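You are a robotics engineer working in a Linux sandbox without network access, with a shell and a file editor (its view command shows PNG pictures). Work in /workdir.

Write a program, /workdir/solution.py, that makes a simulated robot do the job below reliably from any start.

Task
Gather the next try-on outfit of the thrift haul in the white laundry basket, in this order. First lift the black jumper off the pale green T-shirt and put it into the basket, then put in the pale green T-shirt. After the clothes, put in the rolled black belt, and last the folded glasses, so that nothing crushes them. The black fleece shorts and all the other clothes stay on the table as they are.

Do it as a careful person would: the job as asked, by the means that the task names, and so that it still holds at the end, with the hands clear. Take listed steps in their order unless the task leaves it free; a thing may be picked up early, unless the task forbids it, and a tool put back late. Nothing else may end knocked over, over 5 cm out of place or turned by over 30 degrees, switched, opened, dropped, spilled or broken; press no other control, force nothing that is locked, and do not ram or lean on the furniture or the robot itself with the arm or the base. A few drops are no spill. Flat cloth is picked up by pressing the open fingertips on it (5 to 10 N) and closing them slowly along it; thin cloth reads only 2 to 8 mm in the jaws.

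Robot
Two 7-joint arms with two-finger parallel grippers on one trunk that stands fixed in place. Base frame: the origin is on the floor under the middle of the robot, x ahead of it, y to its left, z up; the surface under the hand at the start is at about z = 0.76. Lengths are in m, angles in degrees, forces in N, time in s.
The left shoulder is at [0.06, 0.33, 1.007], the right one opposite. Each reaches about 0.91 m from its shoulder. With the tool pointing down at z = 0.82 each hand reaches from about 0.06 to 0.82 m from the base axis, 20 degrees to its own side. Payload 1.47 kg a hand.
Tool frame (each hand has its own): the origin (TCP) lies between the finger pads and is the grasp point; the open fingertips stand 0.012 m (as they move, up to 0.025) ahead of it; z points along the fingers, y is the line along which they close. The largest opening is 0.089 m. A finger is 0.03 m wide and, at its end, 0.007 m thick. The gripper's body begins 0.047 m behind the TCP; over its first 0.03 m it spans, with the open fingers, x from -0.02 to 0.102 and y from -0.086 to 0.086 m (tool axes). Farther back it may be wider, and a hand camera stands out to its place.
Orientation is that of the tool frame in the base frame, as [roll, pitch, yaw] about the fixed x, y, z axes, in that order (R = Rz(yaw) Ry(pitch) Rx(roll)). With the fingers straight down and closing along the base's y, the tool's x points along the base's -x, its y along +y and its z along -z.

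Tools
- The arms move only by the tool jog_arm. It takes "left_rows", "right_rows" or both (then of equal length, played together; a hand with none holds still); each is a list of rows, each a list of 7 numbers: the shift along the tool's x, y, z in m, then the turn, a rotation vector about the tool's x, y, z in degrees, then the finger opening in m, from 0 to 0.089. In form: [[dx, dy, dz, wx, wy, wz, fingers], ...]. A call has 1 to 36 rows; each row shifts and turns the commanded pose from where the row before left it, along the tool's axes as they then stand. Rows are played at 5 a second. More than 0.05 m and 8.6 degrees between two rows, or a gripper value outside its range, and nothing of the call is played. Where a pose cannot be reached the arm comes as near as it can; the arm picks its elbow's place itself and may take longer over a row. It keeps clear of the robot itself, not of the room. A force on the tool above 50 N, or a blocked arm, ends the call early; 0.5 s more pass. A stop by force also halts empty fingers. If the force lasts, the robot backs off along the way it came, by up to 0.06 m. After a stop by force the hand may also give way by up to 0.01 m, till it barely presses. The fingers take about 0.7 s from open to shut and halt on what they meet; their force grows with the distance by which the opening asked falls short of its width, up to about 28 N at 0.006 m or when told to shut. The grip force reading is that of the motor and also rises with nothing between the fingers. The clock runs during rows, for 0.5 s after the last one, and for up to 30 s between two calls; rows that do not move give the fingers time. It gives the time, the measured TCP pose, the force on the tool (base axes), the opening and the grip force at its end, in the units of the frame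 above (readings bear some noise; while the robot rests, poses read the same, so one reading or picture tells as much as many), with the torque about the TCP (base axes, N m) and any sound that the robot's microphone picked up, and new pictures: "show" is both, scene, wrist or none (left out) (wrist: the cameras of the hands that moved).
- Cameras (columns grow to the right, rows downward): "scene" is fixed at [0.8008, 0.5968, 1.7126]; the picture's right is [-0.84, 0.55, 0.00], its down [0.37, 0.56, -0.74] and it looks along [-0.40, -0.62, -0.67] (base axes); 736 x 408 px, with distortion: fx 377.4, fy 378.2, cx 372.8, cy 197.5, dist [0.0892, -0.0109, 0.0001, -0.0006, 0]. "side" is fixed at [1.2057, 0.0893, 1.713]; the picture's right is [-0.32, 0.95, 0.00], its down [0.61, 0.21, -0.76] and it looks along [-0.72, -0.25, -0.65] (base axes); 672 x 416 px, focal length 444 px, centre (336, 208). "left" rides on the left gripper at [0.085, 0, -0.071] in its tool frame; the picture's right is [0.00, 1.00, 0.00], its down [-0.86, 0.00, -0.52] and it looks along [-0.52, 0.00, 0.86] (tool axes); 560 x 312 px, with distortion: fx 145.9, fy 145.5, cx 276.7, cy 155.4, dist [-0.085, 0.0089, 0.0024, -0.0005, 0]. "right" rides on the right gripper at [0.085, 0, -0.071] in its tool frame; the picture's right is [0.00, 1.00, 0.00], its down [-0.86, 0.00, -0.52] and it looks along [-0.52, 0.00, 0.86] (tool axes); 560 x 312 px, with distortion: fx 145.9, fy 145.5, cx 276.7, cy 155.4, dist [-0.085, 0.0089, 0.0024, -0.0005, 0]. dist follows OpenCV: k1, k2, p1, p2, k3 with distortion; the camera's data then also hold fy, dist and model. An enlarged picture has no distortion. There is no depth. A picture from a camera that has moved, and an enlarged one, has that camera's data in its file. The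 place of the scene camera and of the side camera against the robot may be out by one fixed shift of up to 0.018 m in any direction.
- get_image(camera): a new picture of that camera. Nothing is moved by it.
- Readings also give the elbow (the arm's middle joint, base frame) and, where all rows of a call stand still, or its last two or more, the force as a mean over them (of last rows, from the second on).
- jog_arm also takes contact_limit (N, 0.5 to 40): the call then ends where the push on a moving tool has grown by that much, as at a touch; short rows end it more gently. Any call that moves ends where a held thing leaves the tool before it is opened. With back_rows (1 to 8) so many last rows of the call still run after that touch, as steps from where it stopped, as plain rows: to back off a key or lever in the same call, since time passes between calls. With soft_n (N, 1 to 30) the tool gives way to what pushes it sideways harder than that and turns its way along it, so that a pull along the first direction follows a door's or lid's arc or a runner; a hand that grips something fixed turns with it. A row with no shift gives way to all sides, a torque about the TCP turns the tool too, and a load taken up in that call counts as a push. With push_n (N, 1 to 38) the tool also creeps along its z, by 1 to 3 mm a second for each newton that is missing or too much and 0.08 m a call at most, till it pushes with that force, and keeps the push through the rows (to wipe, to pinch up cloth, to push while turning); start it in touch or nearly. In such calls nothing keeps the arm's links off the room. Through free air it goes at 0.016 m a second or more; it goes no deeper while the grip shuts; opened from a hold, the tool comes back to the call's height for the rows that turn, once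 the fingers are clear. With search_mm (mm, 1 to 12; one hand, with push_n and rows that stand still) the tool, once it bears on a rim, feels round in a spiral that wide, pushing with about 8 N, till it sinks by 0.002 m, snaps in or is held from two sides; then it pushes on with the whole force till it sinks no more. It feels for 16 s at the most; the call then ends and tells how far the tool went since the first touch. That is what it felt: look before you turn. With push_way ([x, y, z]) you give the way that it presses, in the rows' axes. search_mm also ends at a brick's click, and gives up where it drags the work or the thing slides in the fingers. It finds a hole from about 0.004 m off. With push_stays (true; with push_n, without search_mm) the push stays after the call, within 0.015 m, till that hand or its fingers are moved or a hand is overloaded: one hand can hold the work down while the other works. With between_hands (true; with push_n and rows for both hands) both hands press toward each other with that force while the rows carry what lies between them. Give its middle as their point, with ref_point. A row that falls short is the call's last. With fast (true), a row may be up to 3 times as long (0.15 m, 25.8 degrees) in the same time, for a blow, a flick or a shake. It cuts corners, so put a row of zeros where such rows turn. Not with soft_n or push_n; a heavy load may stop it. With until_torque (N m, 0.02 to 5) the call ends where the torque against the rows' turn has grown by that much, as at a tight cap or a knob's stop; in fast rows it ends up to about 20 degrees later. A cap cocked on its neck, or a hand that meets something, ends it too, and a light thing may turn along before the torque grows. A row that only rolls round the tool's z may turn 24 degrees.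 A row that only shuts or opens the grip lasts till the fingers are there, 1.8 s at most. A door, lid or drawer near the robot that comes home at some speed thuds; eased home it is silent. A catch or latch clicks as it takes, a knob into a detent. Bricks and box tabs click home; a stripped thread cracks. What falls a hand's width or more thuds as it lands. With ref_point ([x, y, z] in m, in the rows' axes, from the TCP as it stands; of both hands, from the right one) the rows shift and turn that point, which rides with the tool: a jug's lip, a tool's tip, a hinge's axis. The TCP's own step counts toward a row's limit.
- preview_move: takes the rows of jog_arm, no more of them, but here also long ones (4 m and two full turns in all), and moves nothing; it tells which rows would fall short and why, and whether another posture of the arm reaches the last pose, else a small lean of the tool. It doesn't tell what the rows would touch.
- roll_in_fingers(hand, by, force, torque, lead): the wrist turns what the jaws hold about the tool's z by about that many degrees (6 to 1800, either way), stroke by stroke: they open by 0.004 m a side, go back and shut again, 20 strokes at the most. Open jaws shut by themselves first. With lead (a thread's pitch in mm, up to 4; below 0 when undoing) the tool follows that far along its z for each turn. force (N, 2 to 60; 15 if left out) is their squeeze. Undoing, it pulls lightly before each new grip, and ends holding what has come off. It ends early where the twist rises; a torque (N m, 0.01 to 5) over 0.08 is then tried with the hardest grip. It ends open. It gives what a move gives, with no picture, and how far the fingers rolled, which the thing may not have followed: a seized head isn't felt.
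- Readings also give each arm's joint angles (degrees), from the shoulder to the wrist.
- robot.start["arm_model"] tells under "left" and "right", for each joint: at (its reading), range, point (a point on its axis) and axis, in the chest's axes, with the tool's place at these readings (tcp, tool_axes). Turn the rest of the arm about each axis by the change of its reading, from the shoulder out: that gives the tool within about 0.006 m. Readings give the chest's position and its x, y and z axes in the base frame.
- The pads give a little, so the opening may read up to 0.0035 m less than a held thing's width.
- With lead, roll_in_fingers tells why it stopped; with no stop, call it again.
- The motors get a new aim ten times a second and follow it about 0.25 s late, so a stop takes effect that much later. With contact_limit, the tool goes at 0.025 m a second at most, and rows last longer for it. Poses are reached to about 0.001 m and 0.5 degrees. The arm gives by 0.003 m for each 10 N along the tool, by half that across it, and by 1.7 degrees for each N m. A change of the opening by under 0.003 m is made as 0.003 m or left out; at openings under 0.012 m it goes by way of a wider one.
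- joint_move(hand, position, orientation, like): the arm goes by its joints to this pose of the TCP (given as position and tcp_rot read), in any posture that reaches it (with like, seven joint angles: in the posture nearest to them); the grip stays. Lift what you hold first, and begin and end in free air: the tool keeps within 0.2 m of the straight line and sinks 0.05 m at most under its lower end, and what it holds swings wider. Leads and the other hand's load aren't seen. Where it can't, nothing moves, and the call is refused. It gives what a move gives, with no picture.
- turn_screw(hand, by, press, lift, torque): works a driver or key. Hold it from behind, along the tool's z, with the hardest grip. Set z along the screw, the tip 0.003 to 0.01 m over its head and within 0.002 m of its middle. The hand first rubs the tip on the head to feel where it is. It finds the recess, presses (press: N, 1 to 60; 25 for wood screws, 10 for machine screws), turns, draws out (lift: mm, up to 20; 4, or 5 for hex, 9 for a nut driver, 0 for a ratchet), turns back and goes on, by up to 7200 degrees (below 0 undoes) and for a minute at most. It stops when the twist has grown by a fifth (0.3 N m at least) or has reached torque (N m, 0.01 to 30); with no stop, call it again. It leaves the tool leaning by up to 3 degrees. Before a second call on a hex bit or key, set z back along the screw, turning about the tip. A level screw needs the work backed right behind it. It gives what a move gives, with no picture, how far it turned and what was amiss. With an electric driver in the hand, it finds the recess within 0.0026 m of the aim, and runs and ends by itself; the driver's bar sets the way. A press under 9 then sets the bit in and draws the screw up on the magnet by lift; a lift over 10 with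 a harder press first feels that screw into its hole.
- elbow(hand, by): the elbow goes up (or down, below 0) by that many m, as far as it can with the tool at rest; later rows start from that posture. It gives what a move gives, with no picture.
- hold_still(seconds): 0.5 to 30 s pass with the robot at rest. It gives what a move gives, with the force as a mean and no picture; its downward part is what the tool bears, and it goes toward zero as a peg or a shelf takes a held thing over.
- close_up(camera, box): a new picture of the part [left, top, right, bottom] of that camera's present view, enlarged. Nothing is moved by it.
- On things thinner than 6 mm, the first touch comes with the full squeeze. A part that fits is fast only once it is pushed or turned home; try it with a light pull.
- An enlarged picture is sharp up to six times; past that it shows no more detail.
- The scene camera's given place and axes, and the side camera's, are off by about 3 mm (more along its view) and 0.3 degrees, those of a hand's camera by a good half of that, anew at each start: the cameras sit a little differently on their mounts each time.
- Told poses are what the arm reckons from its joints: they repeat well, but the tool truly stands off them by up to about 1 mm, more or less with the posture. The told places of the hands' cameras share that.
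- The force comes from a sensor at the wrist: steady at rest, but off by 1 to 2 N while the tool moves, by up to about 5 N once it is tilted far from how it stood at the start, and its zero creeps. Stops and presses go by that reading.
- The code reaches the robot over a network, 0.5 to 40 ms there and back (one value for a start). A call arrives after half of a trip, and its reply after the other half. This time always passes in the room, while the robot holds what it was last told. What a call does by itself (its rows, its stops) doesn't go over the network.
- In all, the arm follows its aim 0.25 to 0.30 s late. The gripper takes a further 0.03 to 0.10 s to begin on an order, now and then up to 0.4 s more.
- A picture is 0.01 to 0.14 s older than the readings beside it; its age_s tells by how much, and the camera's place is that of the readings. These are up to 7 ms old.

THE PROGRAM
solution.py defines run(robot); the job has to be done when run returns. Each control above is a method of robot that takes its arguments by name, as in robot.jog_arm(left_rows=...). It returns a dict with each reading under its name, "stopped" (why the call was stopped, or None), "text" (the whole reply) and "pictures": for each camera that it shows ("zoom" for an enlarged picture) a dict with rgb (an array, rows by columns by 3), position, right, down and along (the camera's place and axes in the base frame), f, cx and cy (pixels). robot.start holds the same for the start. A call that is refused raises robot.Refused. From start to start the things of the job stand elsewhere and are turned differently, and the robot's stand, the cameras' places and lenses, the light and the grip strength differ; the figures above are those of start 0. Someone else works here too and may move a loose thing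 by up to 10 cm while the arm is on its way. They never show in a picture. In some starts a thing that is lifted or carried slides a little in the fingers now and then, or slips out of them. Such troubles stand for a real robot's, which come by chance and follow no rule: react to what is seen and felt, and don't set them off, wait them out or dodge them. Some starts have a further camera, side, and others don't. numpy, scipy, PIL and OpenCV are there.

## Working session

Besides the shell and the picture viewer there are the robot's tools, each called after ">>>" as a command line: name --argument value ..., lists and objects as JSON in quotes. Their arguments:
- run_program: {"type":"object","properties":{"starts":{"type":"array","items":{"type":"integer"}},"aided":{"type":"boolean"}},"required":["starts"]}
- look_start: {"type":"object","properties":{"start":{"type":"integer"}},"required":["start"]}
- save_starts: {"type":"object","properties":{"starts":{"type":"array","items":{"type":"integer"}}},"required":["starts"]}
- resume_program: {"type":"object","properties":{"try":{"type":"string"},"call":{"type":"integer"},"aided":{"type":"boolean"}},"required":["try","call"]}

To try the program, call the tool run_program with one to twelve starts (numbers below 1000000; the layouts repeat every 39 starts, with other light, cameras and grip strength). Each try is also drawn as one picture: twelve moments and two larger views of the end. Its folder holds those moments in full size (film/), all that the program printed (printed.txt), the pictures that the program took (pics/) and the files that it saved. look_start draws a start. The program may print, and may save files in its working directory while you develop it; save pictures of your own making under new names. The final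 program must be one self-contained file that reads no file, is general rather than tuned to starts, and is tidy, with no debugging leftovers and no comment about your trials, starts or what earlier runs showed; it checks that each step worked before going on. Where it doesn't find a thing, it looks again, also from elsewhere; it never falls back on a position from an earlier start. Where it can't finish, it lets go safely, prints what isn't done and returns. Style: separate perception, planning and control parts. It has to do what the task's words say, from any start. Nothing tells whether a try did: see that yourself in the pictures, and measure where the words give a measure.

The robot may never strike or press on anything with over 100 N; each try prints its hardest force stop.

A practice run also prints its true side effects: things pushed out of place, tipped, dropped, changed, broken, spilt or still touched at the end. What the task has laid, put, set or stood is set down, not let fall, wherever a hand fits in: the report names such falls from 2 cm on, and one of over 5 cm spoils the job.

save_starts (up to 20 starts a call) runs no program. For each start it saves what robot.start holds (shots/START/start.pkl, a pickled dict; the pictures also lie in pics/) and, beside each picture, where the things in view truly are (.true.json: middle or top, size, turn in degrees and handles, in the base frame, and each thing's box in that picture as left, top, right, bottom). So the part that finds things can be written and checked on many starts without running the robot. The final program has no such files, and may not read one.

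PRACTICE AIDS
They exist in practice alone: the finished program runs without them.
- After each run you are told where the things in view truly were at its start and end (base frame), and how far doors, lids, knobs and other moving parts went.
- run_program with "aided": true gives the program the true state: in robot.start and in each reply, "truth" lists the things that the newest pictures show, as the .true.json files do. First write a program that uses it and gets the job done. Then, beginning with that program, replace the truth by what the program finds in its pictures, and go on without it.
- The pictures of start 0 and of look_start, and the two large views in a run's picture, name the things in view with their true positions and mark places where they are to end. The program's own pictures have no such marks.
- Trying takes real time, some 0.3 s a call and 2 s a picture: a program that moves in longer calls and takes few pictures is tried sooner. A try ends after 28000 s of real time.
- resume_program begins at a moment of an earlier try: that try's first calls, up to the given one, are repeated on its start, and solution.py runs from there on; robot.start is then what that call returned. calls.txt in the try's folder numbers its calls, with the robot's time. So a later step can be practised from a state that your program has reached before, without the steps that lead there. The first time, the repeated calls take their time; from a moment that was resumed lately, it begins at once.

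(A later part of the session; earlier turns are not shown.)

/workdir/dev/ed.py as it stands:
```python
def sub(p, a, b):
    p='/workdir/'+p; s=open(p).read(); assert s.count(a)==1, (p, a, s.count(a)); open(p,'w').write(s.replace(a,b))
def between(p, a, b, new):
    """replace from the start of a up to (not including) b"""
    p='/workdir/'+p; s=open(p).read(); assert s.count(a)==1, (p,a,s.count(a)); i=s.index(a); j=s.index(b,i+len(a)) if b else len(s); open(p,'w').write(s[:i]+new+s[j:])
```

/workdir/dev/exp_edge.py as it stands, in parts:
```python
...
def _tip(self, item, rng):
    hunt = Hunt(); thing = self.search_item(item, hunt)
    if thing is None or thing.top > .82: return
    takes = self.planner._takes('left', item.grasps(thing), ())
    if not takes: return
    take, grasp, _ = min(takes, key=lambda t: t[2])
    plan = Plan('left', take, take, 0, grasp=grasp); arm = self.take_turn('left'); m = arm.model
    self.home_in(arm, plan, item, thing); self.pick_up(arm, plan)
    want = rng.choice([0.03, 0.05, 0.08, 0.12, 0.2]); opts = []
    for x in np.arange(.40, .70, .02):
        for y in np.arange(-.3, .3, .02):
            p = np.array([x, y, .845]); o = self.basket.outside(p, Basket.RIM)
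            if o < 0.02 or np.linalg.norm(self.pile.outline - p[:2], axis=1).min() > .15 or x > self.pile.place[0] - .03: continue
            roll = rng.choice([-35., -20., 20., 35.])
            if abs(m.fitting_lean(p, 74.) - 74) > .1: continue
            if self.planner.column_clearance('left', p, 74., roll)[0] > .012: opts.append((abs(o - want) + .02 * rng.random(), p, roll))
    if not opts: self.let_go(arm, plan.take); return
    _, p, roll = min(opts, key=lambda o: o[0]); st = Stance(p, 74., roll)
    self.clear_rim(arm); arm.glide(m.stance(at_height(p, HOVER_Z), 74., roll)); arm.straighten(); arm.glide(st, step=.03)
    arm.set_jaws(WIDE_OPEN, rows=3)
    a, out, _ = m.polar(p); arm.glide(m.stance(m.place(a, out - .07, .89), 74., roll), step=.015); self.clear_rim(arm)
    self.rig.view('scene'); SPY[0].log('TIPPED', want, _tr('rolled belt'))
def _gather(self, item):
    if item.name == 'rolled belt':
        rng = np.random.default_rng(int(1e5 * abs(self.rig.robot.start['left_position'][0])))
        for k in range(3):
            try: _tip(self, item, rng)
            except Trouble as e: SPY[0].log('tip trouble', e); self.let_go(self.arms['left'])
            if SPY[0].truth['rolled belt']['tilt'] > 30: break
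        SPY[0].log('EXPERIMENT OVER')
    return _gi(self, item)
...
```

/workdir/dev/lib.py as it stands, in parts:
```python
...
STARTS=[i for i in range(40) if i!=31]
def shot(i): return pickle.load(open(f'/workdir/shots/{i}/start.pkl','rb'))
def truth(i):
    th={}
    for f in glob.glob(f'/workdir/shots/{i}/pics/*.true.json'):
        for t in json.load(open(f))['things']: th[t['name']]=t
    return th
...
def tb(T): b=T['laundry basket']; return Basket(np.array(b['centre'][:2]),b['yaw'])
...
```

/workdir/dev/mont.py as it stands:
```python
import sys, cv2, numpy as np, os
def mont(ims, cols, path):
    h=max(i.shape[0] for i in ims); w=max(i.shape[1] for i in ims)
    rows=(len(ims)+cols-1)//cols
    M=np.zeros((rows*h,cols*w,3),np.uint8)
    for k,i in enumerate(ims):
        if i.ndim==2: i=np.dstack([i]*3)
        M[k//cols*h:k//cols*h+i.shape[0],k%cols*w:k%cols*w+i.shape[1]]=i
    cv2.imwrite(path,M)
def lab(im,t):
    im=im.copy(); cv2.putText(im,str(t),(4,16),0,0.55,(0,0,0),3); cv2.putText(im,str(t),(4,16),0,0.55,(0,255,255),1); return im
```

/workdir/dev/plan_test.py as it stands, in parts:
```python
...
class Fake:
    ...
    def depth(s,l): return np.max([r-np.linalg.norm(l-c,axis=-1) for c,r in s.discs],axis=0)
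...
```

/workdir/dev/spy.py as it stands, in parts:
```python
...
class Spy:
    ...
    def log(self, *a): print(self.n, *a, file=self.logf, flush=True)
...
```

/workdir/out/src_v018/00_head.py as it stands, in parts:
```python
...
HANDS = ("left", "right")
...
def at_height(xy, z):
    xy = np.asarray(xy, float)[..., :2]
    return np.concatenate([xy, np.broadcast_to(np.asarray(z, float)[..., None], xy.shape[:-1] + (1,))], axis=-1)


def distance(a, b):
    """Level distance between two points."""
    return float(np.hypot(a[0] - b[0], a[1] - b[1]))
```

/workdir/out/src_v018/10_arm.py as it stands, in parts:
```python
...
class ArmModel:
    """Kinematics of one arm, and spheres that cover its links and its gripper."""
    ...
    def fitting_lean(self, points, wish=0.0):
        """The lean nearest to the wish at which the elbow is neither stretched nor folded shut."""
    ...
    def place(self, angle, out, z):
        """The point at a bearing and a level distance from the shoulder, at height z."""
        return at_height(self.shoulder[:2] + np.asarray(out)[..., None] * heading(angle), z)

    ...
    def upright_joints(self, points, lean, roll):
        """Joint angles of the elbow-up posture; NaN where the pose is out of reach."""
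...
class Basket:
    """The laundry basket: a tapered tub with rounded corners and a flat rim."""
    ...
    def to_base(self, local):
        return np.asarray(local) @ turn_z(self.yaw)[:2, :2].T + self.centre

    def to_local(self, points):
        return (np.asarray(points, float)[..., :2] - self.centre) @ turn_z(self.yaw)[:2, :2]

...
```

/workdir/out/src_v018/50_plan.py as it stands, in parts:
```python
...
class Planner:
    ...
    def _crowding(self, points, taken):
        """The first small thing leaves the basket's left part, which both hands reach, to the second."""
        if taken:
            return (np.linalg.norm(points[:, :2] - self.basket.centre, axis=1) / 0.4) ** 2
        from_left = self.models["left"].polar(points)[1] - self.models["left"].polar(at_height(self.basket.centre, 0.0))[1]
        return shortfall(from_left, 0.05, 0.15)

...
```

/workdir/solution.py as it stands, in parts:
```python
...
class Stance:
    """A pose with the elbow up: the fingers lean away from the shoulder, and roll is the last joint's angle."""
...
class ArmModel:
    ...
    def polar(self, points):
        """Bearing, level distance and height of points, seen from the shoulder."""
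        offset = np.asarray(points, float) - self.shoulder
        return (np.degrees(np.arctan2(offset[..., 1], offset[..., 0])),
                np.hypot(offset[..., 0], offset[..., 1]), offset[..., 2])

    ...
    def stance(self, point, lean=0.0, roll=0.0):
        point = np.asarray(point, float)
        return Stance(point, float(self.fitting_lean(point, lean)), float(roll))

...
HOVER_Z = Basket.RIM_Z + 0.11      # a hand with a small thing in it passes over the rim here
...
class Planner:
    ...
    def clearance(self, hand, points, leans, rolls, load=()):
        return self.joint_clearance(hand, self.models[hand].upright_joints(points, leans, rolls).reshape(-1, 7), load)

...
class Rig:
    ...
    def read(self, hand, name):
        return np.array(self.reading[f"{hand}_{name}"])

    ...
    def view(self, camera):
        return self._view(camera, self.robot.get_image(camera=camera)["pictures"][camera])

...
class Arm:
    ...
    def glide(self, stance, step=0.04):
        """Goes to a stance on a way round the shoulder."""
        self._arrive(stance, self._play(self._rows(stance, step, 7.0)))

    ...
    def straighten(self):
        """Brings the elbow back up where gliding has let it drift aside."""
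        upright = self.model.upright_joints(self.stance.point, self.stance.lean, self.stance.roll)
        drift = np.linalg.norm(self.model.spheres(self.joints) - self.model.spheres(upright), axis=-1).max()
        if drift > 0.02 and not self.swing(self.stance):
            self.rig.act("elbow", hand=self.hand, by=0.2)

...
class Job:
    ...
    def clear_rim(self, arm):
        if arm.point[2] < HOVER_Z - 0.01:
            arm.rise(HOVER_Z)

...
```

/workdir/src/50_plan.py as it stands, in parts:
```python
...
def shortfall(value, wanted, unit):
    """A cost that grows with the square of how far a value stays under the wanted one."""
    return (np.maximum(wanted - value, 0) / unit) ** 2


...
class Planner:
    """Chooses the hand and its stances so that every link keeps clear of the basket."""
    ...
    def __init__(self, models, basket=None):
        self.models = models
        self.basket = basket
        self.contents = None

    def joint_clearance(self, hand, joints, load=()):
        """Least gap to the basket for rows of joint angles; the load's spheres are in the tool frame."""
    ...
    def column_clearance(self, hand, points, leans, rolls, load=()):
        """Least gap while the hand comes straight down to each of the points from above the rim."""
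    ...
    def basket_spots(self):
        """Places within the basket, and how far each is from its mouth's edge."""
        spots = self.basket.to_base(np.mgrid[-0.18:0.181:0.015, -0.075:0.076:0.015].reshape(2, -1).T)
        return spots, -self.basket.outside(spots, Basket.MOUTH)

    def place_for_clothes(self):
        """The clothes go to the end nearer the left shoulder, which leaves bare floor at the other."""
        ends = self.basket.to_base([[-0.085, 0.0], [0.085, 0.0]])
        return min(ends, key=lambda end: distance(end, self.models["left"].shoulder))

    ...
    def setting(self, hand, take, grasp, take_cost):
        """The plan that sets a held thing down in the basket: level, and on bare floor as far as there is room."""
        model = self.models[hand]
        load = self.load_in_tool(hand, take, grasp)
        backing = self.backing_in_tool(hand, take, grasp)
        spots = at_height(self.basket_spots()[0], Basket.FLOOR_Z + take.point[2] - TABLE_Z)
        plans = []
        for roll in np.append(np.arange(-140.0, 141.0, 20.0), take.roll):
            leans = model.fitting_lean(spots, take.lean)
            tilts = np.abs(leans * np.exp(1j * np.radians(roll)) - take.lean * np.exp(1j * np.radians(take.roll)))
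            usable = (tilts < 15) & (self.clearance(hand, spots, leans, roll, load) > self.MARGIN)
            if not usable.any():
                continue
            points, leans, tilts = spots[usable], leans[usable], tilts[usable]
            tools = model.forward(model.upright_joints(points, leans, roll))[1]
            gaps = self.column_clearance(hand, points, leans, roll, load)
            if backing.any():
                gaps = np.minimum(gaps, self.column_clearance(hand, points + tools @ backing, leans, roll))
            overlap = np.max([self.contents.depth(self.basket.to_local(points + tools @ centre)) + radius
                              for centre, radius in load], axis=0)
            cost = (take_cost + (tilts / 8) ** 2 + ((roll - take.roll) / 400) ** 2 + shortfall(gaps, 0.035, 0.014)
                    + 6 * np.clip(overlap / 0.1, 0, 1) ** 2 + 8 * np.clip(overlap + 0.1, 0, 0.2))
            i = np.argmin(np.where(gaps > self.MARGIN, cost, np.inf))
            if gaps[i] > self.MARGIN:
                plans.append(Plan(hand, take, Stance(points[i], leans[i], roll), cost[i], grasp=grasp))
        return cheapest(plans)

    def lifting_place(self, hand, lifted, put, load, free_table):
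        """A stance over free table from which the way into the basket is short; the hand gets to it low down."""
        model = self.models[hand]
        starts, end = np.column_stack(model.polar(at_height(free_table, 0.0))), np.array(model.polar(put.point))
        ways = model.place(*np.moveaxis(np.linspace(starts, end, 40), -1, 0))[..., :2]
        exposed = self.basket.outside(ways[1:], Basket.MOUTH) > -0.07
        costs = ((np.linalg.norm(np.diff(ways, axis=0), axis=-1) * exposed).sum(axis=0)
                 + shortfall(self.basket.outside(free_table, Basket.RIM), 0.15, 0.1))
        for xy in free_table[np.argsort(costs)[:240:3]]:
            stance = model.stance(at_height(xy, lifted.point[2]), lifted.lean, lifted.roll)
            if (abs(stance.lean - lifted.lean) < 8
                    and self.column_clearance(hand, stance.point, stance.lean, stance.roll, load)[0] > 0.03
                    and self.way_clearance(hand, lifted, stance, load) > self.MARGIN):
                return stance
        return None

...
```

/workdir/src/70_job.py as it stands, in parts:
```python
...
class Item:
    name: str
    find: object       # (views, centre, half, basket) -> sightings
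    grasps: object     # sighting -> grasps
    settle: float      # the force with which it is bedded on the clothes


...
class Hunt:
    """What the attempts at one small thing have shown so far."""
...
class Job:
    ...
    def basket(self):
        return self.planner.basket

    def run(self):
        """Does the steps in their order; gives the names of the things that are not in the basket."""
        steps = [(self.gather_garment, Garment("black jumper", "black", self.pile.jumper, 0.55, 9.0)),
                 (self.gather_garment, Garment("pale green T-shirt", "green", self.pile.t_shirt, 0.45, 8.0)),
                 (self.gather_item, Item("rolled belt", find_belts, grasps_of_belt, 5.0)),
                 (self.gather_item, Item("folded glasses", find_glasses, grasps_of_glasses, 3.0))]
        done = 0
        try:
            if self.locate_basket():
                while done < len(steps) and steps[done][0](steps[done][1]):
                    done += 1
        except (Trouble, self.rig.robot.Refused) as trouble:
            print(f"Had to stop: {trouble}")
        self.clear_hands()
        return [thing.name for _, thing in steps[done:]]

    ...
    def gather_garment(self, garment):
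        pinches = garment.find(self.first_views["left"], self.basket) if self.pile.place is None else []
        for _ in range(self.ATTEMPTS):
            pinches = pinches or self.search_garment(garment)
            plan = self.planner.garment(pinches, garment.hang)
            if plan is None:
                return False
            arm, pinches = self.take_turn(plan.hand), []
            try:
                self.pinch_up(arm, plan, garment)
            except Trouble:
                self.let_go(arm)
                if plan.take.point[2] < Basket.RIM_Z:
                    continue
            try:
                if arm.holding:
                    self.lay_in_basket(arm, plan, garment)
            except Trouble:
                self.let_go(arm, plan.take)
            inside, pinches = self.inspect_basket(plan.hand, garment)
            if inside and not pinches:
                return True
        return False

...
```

View /workdir/out/a.png

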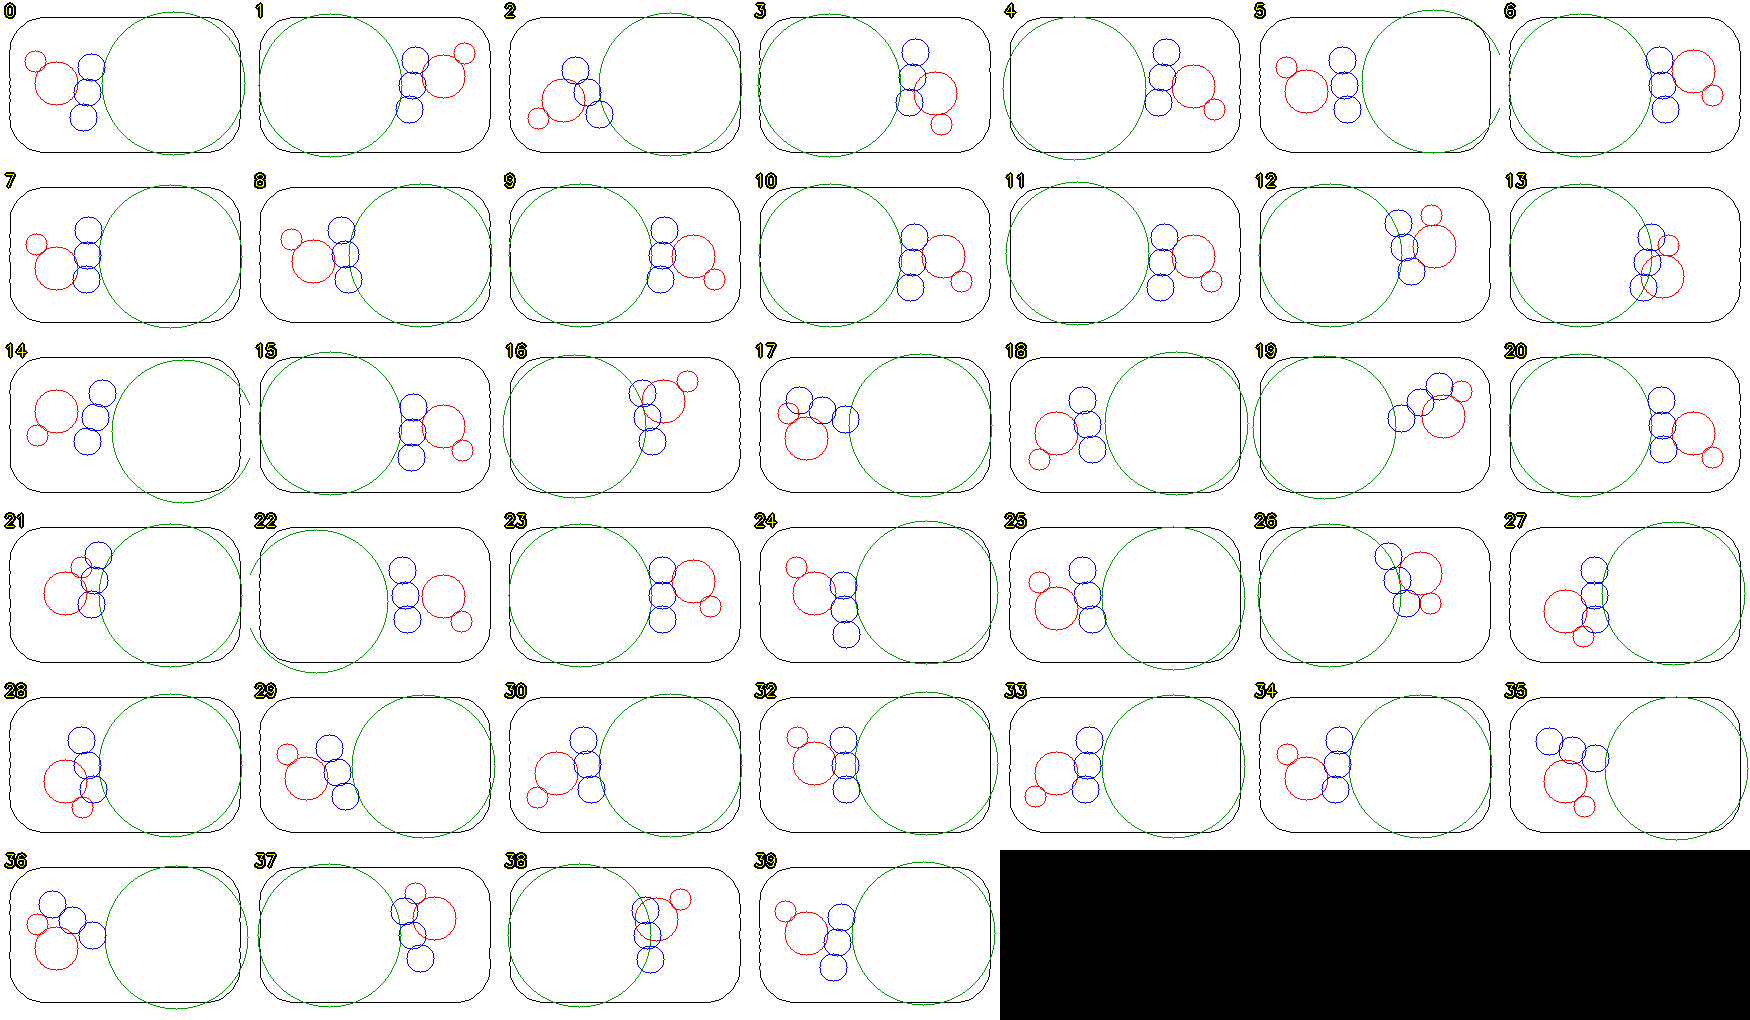

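```bash
cd /workdir && python - <<'E'
import sys; sys.path.insert(0,'dev')
from ed import *
sub('src/50_plan.py','''            overlap = np.max([self.contents.depth(self.basket.to_local(points + tools @ centre)) + radius
                              for centre, radius in load], axis=0)
            cost = (take_cost + (tilts / 8) ** 2 + ((roll - take.roll) / 400) ** 2 + shortfall(gaps, 0.035, 0.014)
                    + 6 * np.clip(overlap / 0.1, 0, 1) ** 2 + 8 * np.clip(overlap + 0.1, 0, 0.2))
''','''            cost = (take_cost + (tilts / 8) ** 2 + ((roll - take.roll) / 400) ** 2 + shortfall(gaps, 0.035, 0.014)
                    + self._crowding([(self.basket.to_local(points + tools @ centre), radius) for centre, radius in load]))
''')
sub('src/50_plan.py','''    def lifting_place(''','''    def _crowding(self, footprint):
        """The cost of lying on what is in the basket already, and of taking the room that a later thing needs."""
        overlap = np.max([self.contents.depth(centres) + radius for centres, radius in footprint], axis=0)
        cost = 6 * np.clip(overlap / 0.1, 0, 1) ** 2
        if not self.leave_room:
            return cost + 15 * np.clip(overlap + 0.03, 0, 0.06)
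        corners = np.array(list(itertools.product((-0.15, 0.15), (-0.04, 0.04))))
        corners = corners[self.contents.depth(corners) < self.contents.depth(corners).min() + 0.03]
        room = np.min([np.linalg.norm(centres[:, None] - corners, axis=-1) - radius for centres, radius in footprint], axis=0)
        return cost + shortfall(room.max(axis=1), 0.08, 0.055)

    def lifting_place(''')
sub('src/50_plan.py',"        self.contents = None\n","        self.contents = None\n        self.leave_room = False    # whether another small thing is still to come\n")
sub('src/70_job.py',"    settle: float      # the force with which it is bedded on the clothes\n","    settle: float      # the force with which it is set down\n    is_last: bool = False\n")
sub('src/70_job.py',"grasps_of_glasses, 3.0)","grasps_of_glasses, 3.0, is_last=True)")
sub('src/70_job.py',"""self.basket)
        hunt = Hunt()""","""self.basket)
        self.planner.leave_room = not item.is_last
        hunt = Hunt()""")
sub('dev/plan_test.py',"txt=''","txt=''; P.leave_room='belt' in name")
E
timeout 570 python dev/plan_test.py | cut -d'|' -f2- | paste - - | cut -c1-150
```

```text
 l>4.2 r0.4 ov0 | l>4.0 r0.6 ov1 0.4s	 r0.4 ov1 | r0.5 ov-0 0.7s
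 r0.5 ov0 | l>4.1 r1.6 ov3 0.4s	 r1.0 ov1 | l>4.1 r0.4 ov-1 0.5s
 r0.3 ov1 | l>4.1 r0.9 ov2 0.4s	 r0.2 ov0 | l>4.0 r0.5 ov0 0.4s
 l>5.1 r0.4 ov0 | l>4.2 r1.0 ov1 0.6s	 r0.3 ov1 | l>4.3 r0.4 ov-1 0.7s
 r0.4 ov1 | l>4.0 r0.9 ov2 0.4s	 r0.5 ov1 | r0.6 ov1 0.5s
 r0.4 ov0 | l>4.0 r0.3 ov-1 0.8s	 r0.4 ov0 | l>4.1 r0.4 ov-1 0.6s
 r0.5 ov-0 | l>4.4 r0.9 ov2 0.9s	 lD7.7 l0.7 ov2 | l1.8 ov4 0.7s
 r0.2 ov0 | l>4.1 r0.2 ov-2 0.6s	 l>4.0 r0.3 ov1 | l>4.0 r0.5 ov0 0.7s
 lD7.3 r0.7 ov0 | r1.6 ov3 0.8s	 r0.4 ov1 | r2.4 ov1 0.7s
 r1.0 ov1 | r0.8 ov1 0.8s	 r1.0 ov1 | r2.9 ov1 0.8s
 r1.1 ov1 | r0.4 ov-2 0.9s	 r0.6 ov1 | l1.7 ov2 0.7s
 l>4.5 r0.2 ov1 | l>4.0 r0.5 ov0 0.5s	 r0.6 ov0 | r1.2 ov1 0.6s
 l>4.0 r0.3 ov1 | r2.1 ov1 0.5s	 r0.3 ov1 | r0.5 ov-1 0.9s
 r0.7 ov2 | r1.8 ov3 0.4s	 lD7.3 r0.5 ov0 | l>4.1 r1.0 ov2 0.6s
 r0.4 ov1 | r1.3 ov2 0.7s	 r0.3 ov1 | l>4.1 r0.3 ov-2 0.7s
 r0.4 ov0 | l>4.1 r0.9 ov1 0.9s	 l>4.0 r0.3 ov1 | l>4.0 r0.7 ov0 0.6s
 r0.5 ov0 | r0.4 ov-1 0.8s	 r0.4 ov1 | l>4.1 r0.4 ov-1 0.8s
 l>4.2 r0.3 ov1 | l>4.1 r0.3 ov-3 0.6s	 r0.3 ov1 | l>4.2 r0.2 ov-2 0.6s
 r0.4 ov1 | r1.0 ov2 0.4s	 r1.4 ov3 | l>4.1 r2.2 ov4 0.5s
 l>4.3 r0.3 ov0 | l>4.0 r0.6 ov1 0.5s	
```

View /workdir/out/a.png

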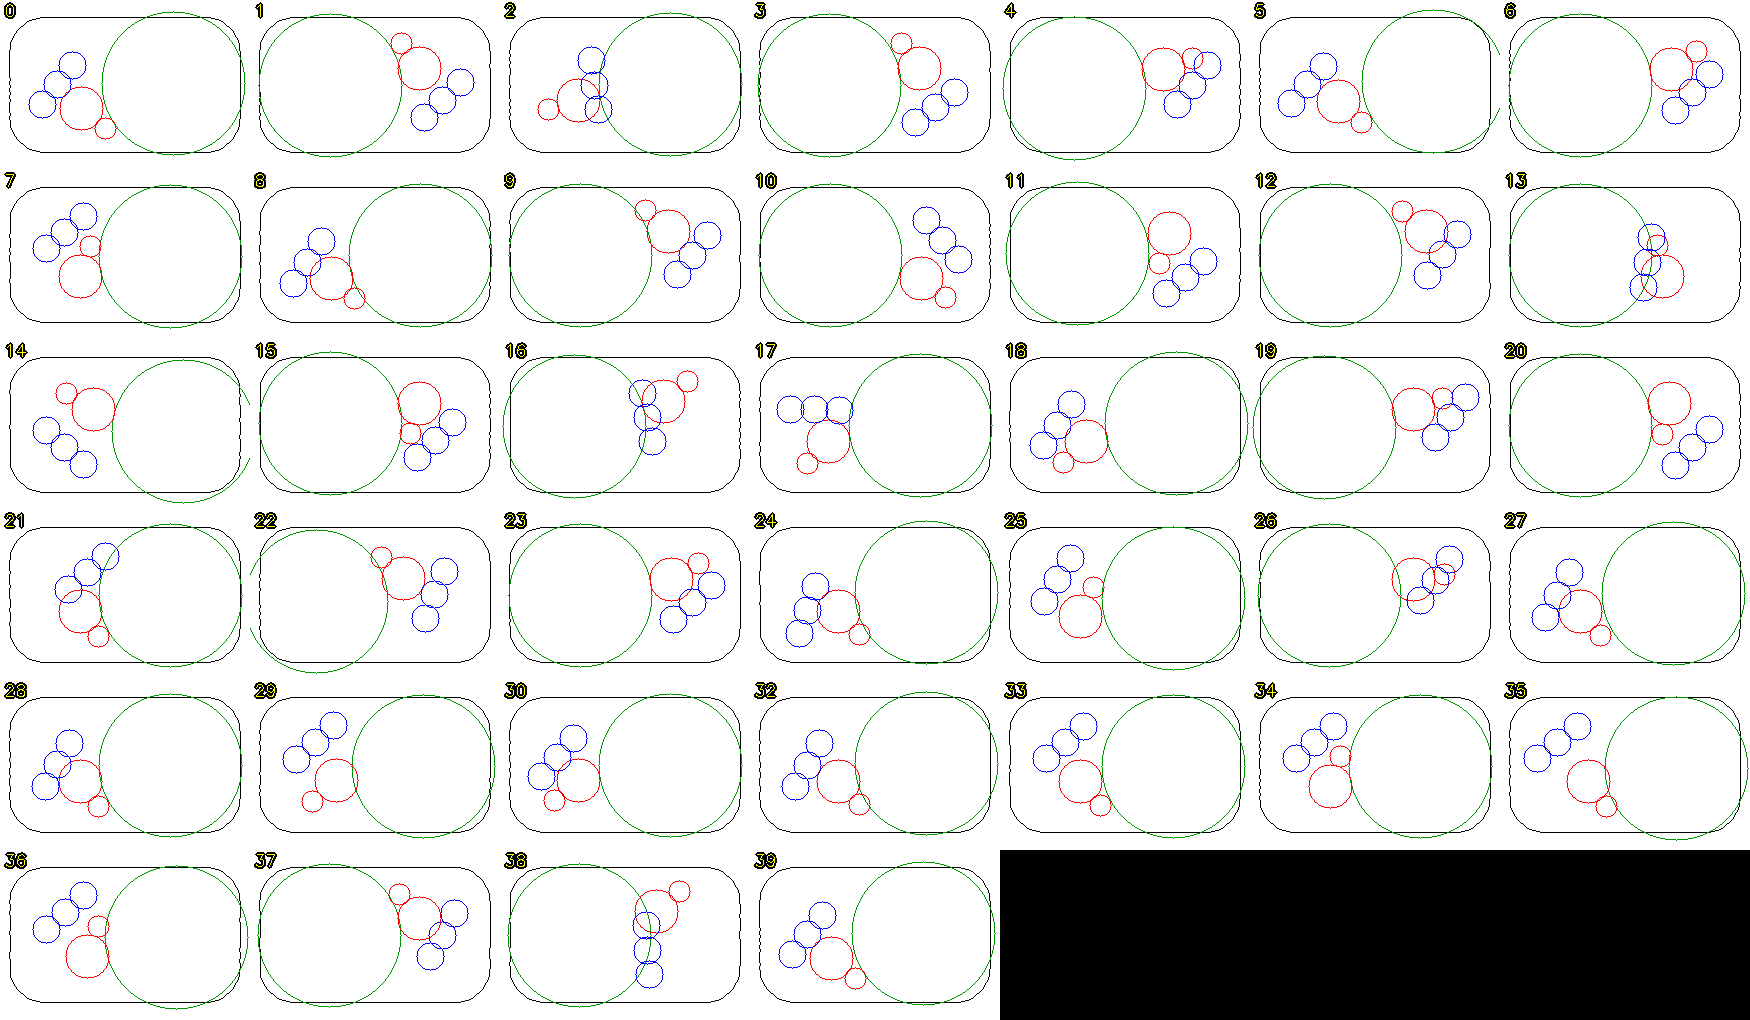

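```bash
cd /workdir && python - <<'E'
import sys; sys.path.insert(0,'dev')
from ed import *
between('src/50_plan.py','    def place_for_clothes','    def viewpoint','''    def place_for_clothes(self):
        """The clothes go to one end, and leave bare the floor where an upright hand gets down best."""
        points = at_height(self.basket_spots()[0], Basket.FLOOR_Z + 0.03)
        along = self.basket.to_local(points)[:, 0]
        roomy = np.any([self.column_clearance(hand, points, self.models[hand].fitting_lean(points).clip(-8, 8), roll)
                        > 0.025 for hand in HANDS for roll in (-90.0, -45.0, 0.0, 45.0, 90.0)], axis=0)

        def cost(side):
            from_left = distance(self.basket.to_base([0.085 * side, 0.0]), self.models["left"].shoulder)
            return shortfall(roomy[side * along < -0.1].mean(), 0.4, 0.2) + from_left / 0.2

        return self.basket.to_base([0.085 * min((-1, 1), key=cost), 0.0])

''')
E
cat > /tmp/t.py <<'E'
import sys,time; sys.path.insert(0,'/workdir/dev')
from lib import *
for i in STARTS:
    s=shot(i); T=truth(i); self=Planner({h:ArmModel(h,s) for h in HANDS},tb(T))
    points = at_height(self.basket_spots()[0], Basket.FLOOR_Z + 0.03); along = self.basket.to_local(points)[:, 0]
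    o=[]
    for hand in HANDS:
        roomy = np.any([self.column_clearance(hand, points, self.models[hand].fitting_lean(points).clip(-8, 8), roll)> 0.025 for roll in (-90.0, -45.0, 0.0, 45.0, 90.0)], axis=0)
        near=min((-1,1),key=lambda s:distance(self.basket.to_base([0.085 * s, 0.0]), self.models["left"].shoulder))
        o+=[round(roomy[sd*along>.1].mean(),2) for sd in (near,-near)]
    print(i,np.round(self.basket.centre,2),int(self.basket.yaw%180),'L near/far',o[0],o[1],'R',o[2],o[3],'swap' if self.basket.to_local(self.place_for_clothes())[0]*near<0 else '')
E
python /tmp/t.py | paste - -
```

```text
0 [ 0.44 -0.37] 105 L near/far 0.0 0.0 R 0.38 0.29 	1 [ 0.46 -0.68] 2 L near/far 0.0 0.0 R 0.11 0.36 
2 [ 0.65 -0.4 ] 89 L near/far 0.0 0.0 R 0.35 0.21 swap	3 [ 0.49 -0.39] 169 L near/far 0.0 0.0 R 0.26 0.36 
4 [ 0.39 -0.42] 94 L near/far 0.0 0.0 R 0.38 0.29 	5 [ 0.46 -0.41] 105 L near/far 0.0 0.0 R 0.35 0.29 
6 [ 0.39 -0.39] 81 L near/far 0.0 0.0 R 0.39 0.27 	7 [ 0.45 -0.3 ] 176 L near/far 0.03 0.0 R 0.26 0.36 
8 [ 0.65 -0.36] 135 L near/far 0.0 0.0 R 0.3 0.14 swap	9 [ 0.53 -0.42] 82 L near/far 0.0 0.0 R 0.41 0.3 
10 [ 0.51 -0.22] 7 L near/far 0.15 0.0 R 0.24 0.33 	11 [ 0.47 -0.32] 174 L near/far 0.0 0.0 R 0.26 0.36 
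12 [ 0.4  -0.32] 109 L near/far 0.0 0.0 R 0.39 0.27 	13 [ 0.37 -0.24] 94 L near/far 0.05 0.0 R 0.3 0.33 
14 [ 0.52 -0.31] 10 L near/far 0.0 0.0 R 0.18 0.36 	15 [ 0.47 -0.3 ] 173 L near/far 0.03 0.0 R 0.24 0.33 
16 [ 0.38 -0.41] 97 L near/far 0.0 0.0 R 0.36 0.0 swap	17 [ 0.44 -0.27] 7 L near/far 0.09 0.0 R 0.24 0.33 
18 [ 0.47 -0.37] 104 L near/far 0.0 0.0 R 0.36 0.27 	19 [ 0.45 -0.39] 102 L near/far 0.0 0.0 R 0.36 0.29 
20 [ 0.45 -0.28] 173 L near/far 0.14 0.0 R 0.24 0.33 	21 [ 0.39 -0.26] 92 L near/far 0.0 0.0 R 0.3 0.33 
22 [ 0.42 -0.42] 81 L near/far 0.0 0.0 R 0.41 0.26 	23 [ 0.39 -0.41] 83 L near/far 0.0 0.0 R 0.41 0.24 
24 [ 0.4  -0.41] 84 L near/far 0.0 0.0 R 0.41 0.24 	25 [ 0.52 -0.28] 5 L near/far 0.0 0.0 R 0.26 0.36 
26 [ 0.63 -0.58] 82 L near/far 0.0 0.0 R 0.3 0.05 swap	27 [ 0.46 -0.36] 97 L near/far 0.0 0.0 R 0.41 0.24 
28 [ 0.53 -0.67] 95 L near/far 0.0 0.0 R 0.18 0.18 	29 [ 0.48 -0.3 ] 176 L near/far 0.0 0.0 R 0.26 0.33 
30 [ 0.4  -0.35] 85 L near/far 0.0 0.0 R 0.32 0.32 	32 [ 0.38 -0.4 ] 85 L near/far 0.0 0.0 R 0.41 0.24 
33 [ 0.46 -0.32] 174 L near/far 0.0 0.0 R 0.26 0.36 	34 [ 0.51 -0.27] 1 L near/far 0.03 0.0 R 0.26 0.36 
35 [ 0.5  -0.34] 175 L near/far 0.0 0.0 R 0.26 0.36 	36 [ 0.54 -0.3 ] 176 L near/far 0.0 0.0 R 0.24 0.33 
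37 [ 0.42 -0.67] 82 L near/far 0.0 0.0 R 0.3 0.23 	38 [ 0.74 -0.41] 177 L near/far 0.0 0.0 R 0.14 0.0 swap
39 [ 0.44 -0.37] 105 L near/far 0.0 0.0 R 0.38 0.29 	
```

```bash
cd /workdir && python - <<'E'
import sys; sys.path.insert(0,'dev')
from ed import *
between('src/50_plan.py','        along = self.basket.to_local(points)[:, 0]','        def cost(side)','''        along, leans = self.basket.to_local(points)[:, 0], self.models["right"].fitting_lean(points).clip(-8, 8)
        roomy = np.any([self.column_clearance("right", points, leans, roll) > 0.025 for roll in range(-90, 91, 45)], axis=0)

''')
sub('src/50_plan.py',"where an upright hand gets down best","where the upright right hand gets down best")
E
timeout 570 python dev/plan_test.py 2 8 13 16 21 26 28 37 38 1 9 | cut -c1-150
```

```text
2 r e[-9  0] p[-9  0] c3.2 | r0.5 ov0 | l>4.1 r0.9 ov1 0.4s
8 r e[-9  0] p[-9  0] c0.9 | r0.4 ov1 | l>4.0 r1.0 ov2 0.5s
13 l e[-9  0] p[-9  0] c0.0 | lD7.7 l0.7 ov2 | l1.8 ov4 0.8s
16 r e[9 0] p[4 0] c1.7 | lD7.3 r0.7 ov1 | r1.2 ov2 0.8s
21 l e[9 0] p[9 0] c0.0 | r0.6 ov1 | l1.7 ov2 0.7s
26 r e[9 0] p[9 0] c0.8 | r0.5 ov2 | r0.9 ov2 0.3s
28 r e[9 0] p[9 0] c0.0 | r0.4 ov1 | r1.3 ov2 0.7s
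37 r e[-9  0] p[-9  0] c0.0 | r0.4 ov1 | r1.0 ov2 0.4s
38 r e[0 0] p[6 0] c3.3 | r1.7 ov4 | l>4.1 r2.1 ov4 0.4s
1 r e[-9  0] p[-9  0] c0.0 | r0.4 ov1 | r0.5 ov-0 0.8s
9 r e[-9  0] p[-9  0] c0.9 | r0.5 ov1 | r0.6 ov1 0.5s
```

```bash
cd /workdir && cat > /tmp/t.py <<'E'
import sys,time; sys.path.insert(0,'/workdir/dev')
from lib import *
for i in (0,7,30):
    s=shot(i); T=truth(i); P=Planner({h:ArmModel(h,s) for h in HANDS},tb(T)); m=P.models['left']
    for lean in (60,74):
      for out in (.45,.5,.55,.6,.65,.7):
        p=m.place(-30,out,.845); print(i,lean,out,np.round(p,2),round(float(m.fitting_lean(p,lean))),np.round(m.upright_joints(p,lean,20.)),P.column_clearance('left',p,lean,20.))
    break
print(m.range)
E
python /tmp/t.py
```

```text
0 60 0.45 [0.45 0.11 0.84] 53 [ 30.  24.   0. 164.   0. -68.  20.] [0.11273475]
0 60 0.5 [0.49 0.08 0.84] 55 [ 30.  26.   0. 155.   0. -61.  20.] [0.08281621]
0 60 0.55 [0.54 0.06 0.84] 56 [ 30.  29.   0. 145.   0. -55.  20.] [0.06214729]
0 60 0.6 [0.58 0.03 0.84] 58 [ 30.  33.   0. 135.   0. -49.  20.] [0.03909721]
0 60 0.65 [0.62 0.01 0.84] 59 [ 30.  38.   0. 125.   0. -43.  20.] [0.02926355]
0 60 0.7 [ 0.67 -0.02  0.84] 60 [ 30.  43.   0. 113.   0. -36.  20.] [0.03520476]
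0 74 0.45 [0.45 0.11 0.84] 53 [nan nan nan nan nan nan nan] [-1.]
0 74 0.5 [0.49 0.08 0.84] 55 [ 30.  42.   0. 150.   0. -85.  20.] [0.08445577]
0 74 0.55 [0.54 0.06 0.84] 56 [ 30.  43.   0. 141.   0. -78.  20.] [0.06310707]
0 74 0.6 [0.58 0.03 0.84] 58 [ 30.  45.   0. 132.   0. -71.  20.] [0.04177629]
0 74 0.65 [0.62 0.01 0.84] 59 [ 30.  48.   0. 121.   0. -64.  20.] [0.0297952]
0 74 0.7 [ 0.67 -0.02  0.84] 60 [ 30.  53.   0. 110.   0. -56.  20.] [0.0333115]
[[-175.  175.]
 [-116.  118.]
 [-175.  175.]
 [  -3.  181.]
 [-175.  175.]
 [ -95.  178.]
 [-175.  175.]]
```

```bash
cd /workdir && python - <<'E'
import sys; sys.path.insert(0,'dev')
from ed import *
sub('dev/exp_edge.py',"            if abs(m.fitting_lean(p, 74.) - 74) > .1: continue\n","            if not .52 < m.polar(p)[1] < .72: continue\n")
sub('dev/exp_edge.py',"            if self.planner.column_clearance('left', p, 74., roll)[0] > .012:","            if self.planner.clearance('left', at_height(np.tile(p[:2], (6, 1)), np.linspace(.845, 1.14, 6)), 74., roll).min() > .012:")
sub('dev/exp_edge.py',"    self.clear_rim(arm); arm.glide(m.stance(at_height(p, HOVER_Z), 74., roll)); arm.straighten(); arm.glide(st, step=.03)\n","    self.clear_rim(arm); m.fitting_lean = lambda q, wish=0.: np.asarray(wish, float)\n    arm.glide(m.stance(at_height(p, HOVER_Z), 74., roll)); arm.straighten(); arm.glide(st, step=.03)\n")
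sub('dev/exp_edge.py',"    self.rig.view('scene')","    arm.glide(Stance(m.place(a, .5, 1.2), 20., 0.)); del m.fitting_lean\n    self.rig.view('scene')")
sub('dev/exp_edge.py',"SPY[0].log('tip trouble', e);","SPY[0].log('tip trouble', e); self.arms['left'].model.__dict__.pop('fitting_lean', None);")
E
cat src/*.py dev/spy.py dev/trace.py > solution.py && python -c "import ast;ast.parse(open('solution.py').read())"
```

```text
(no output)
```

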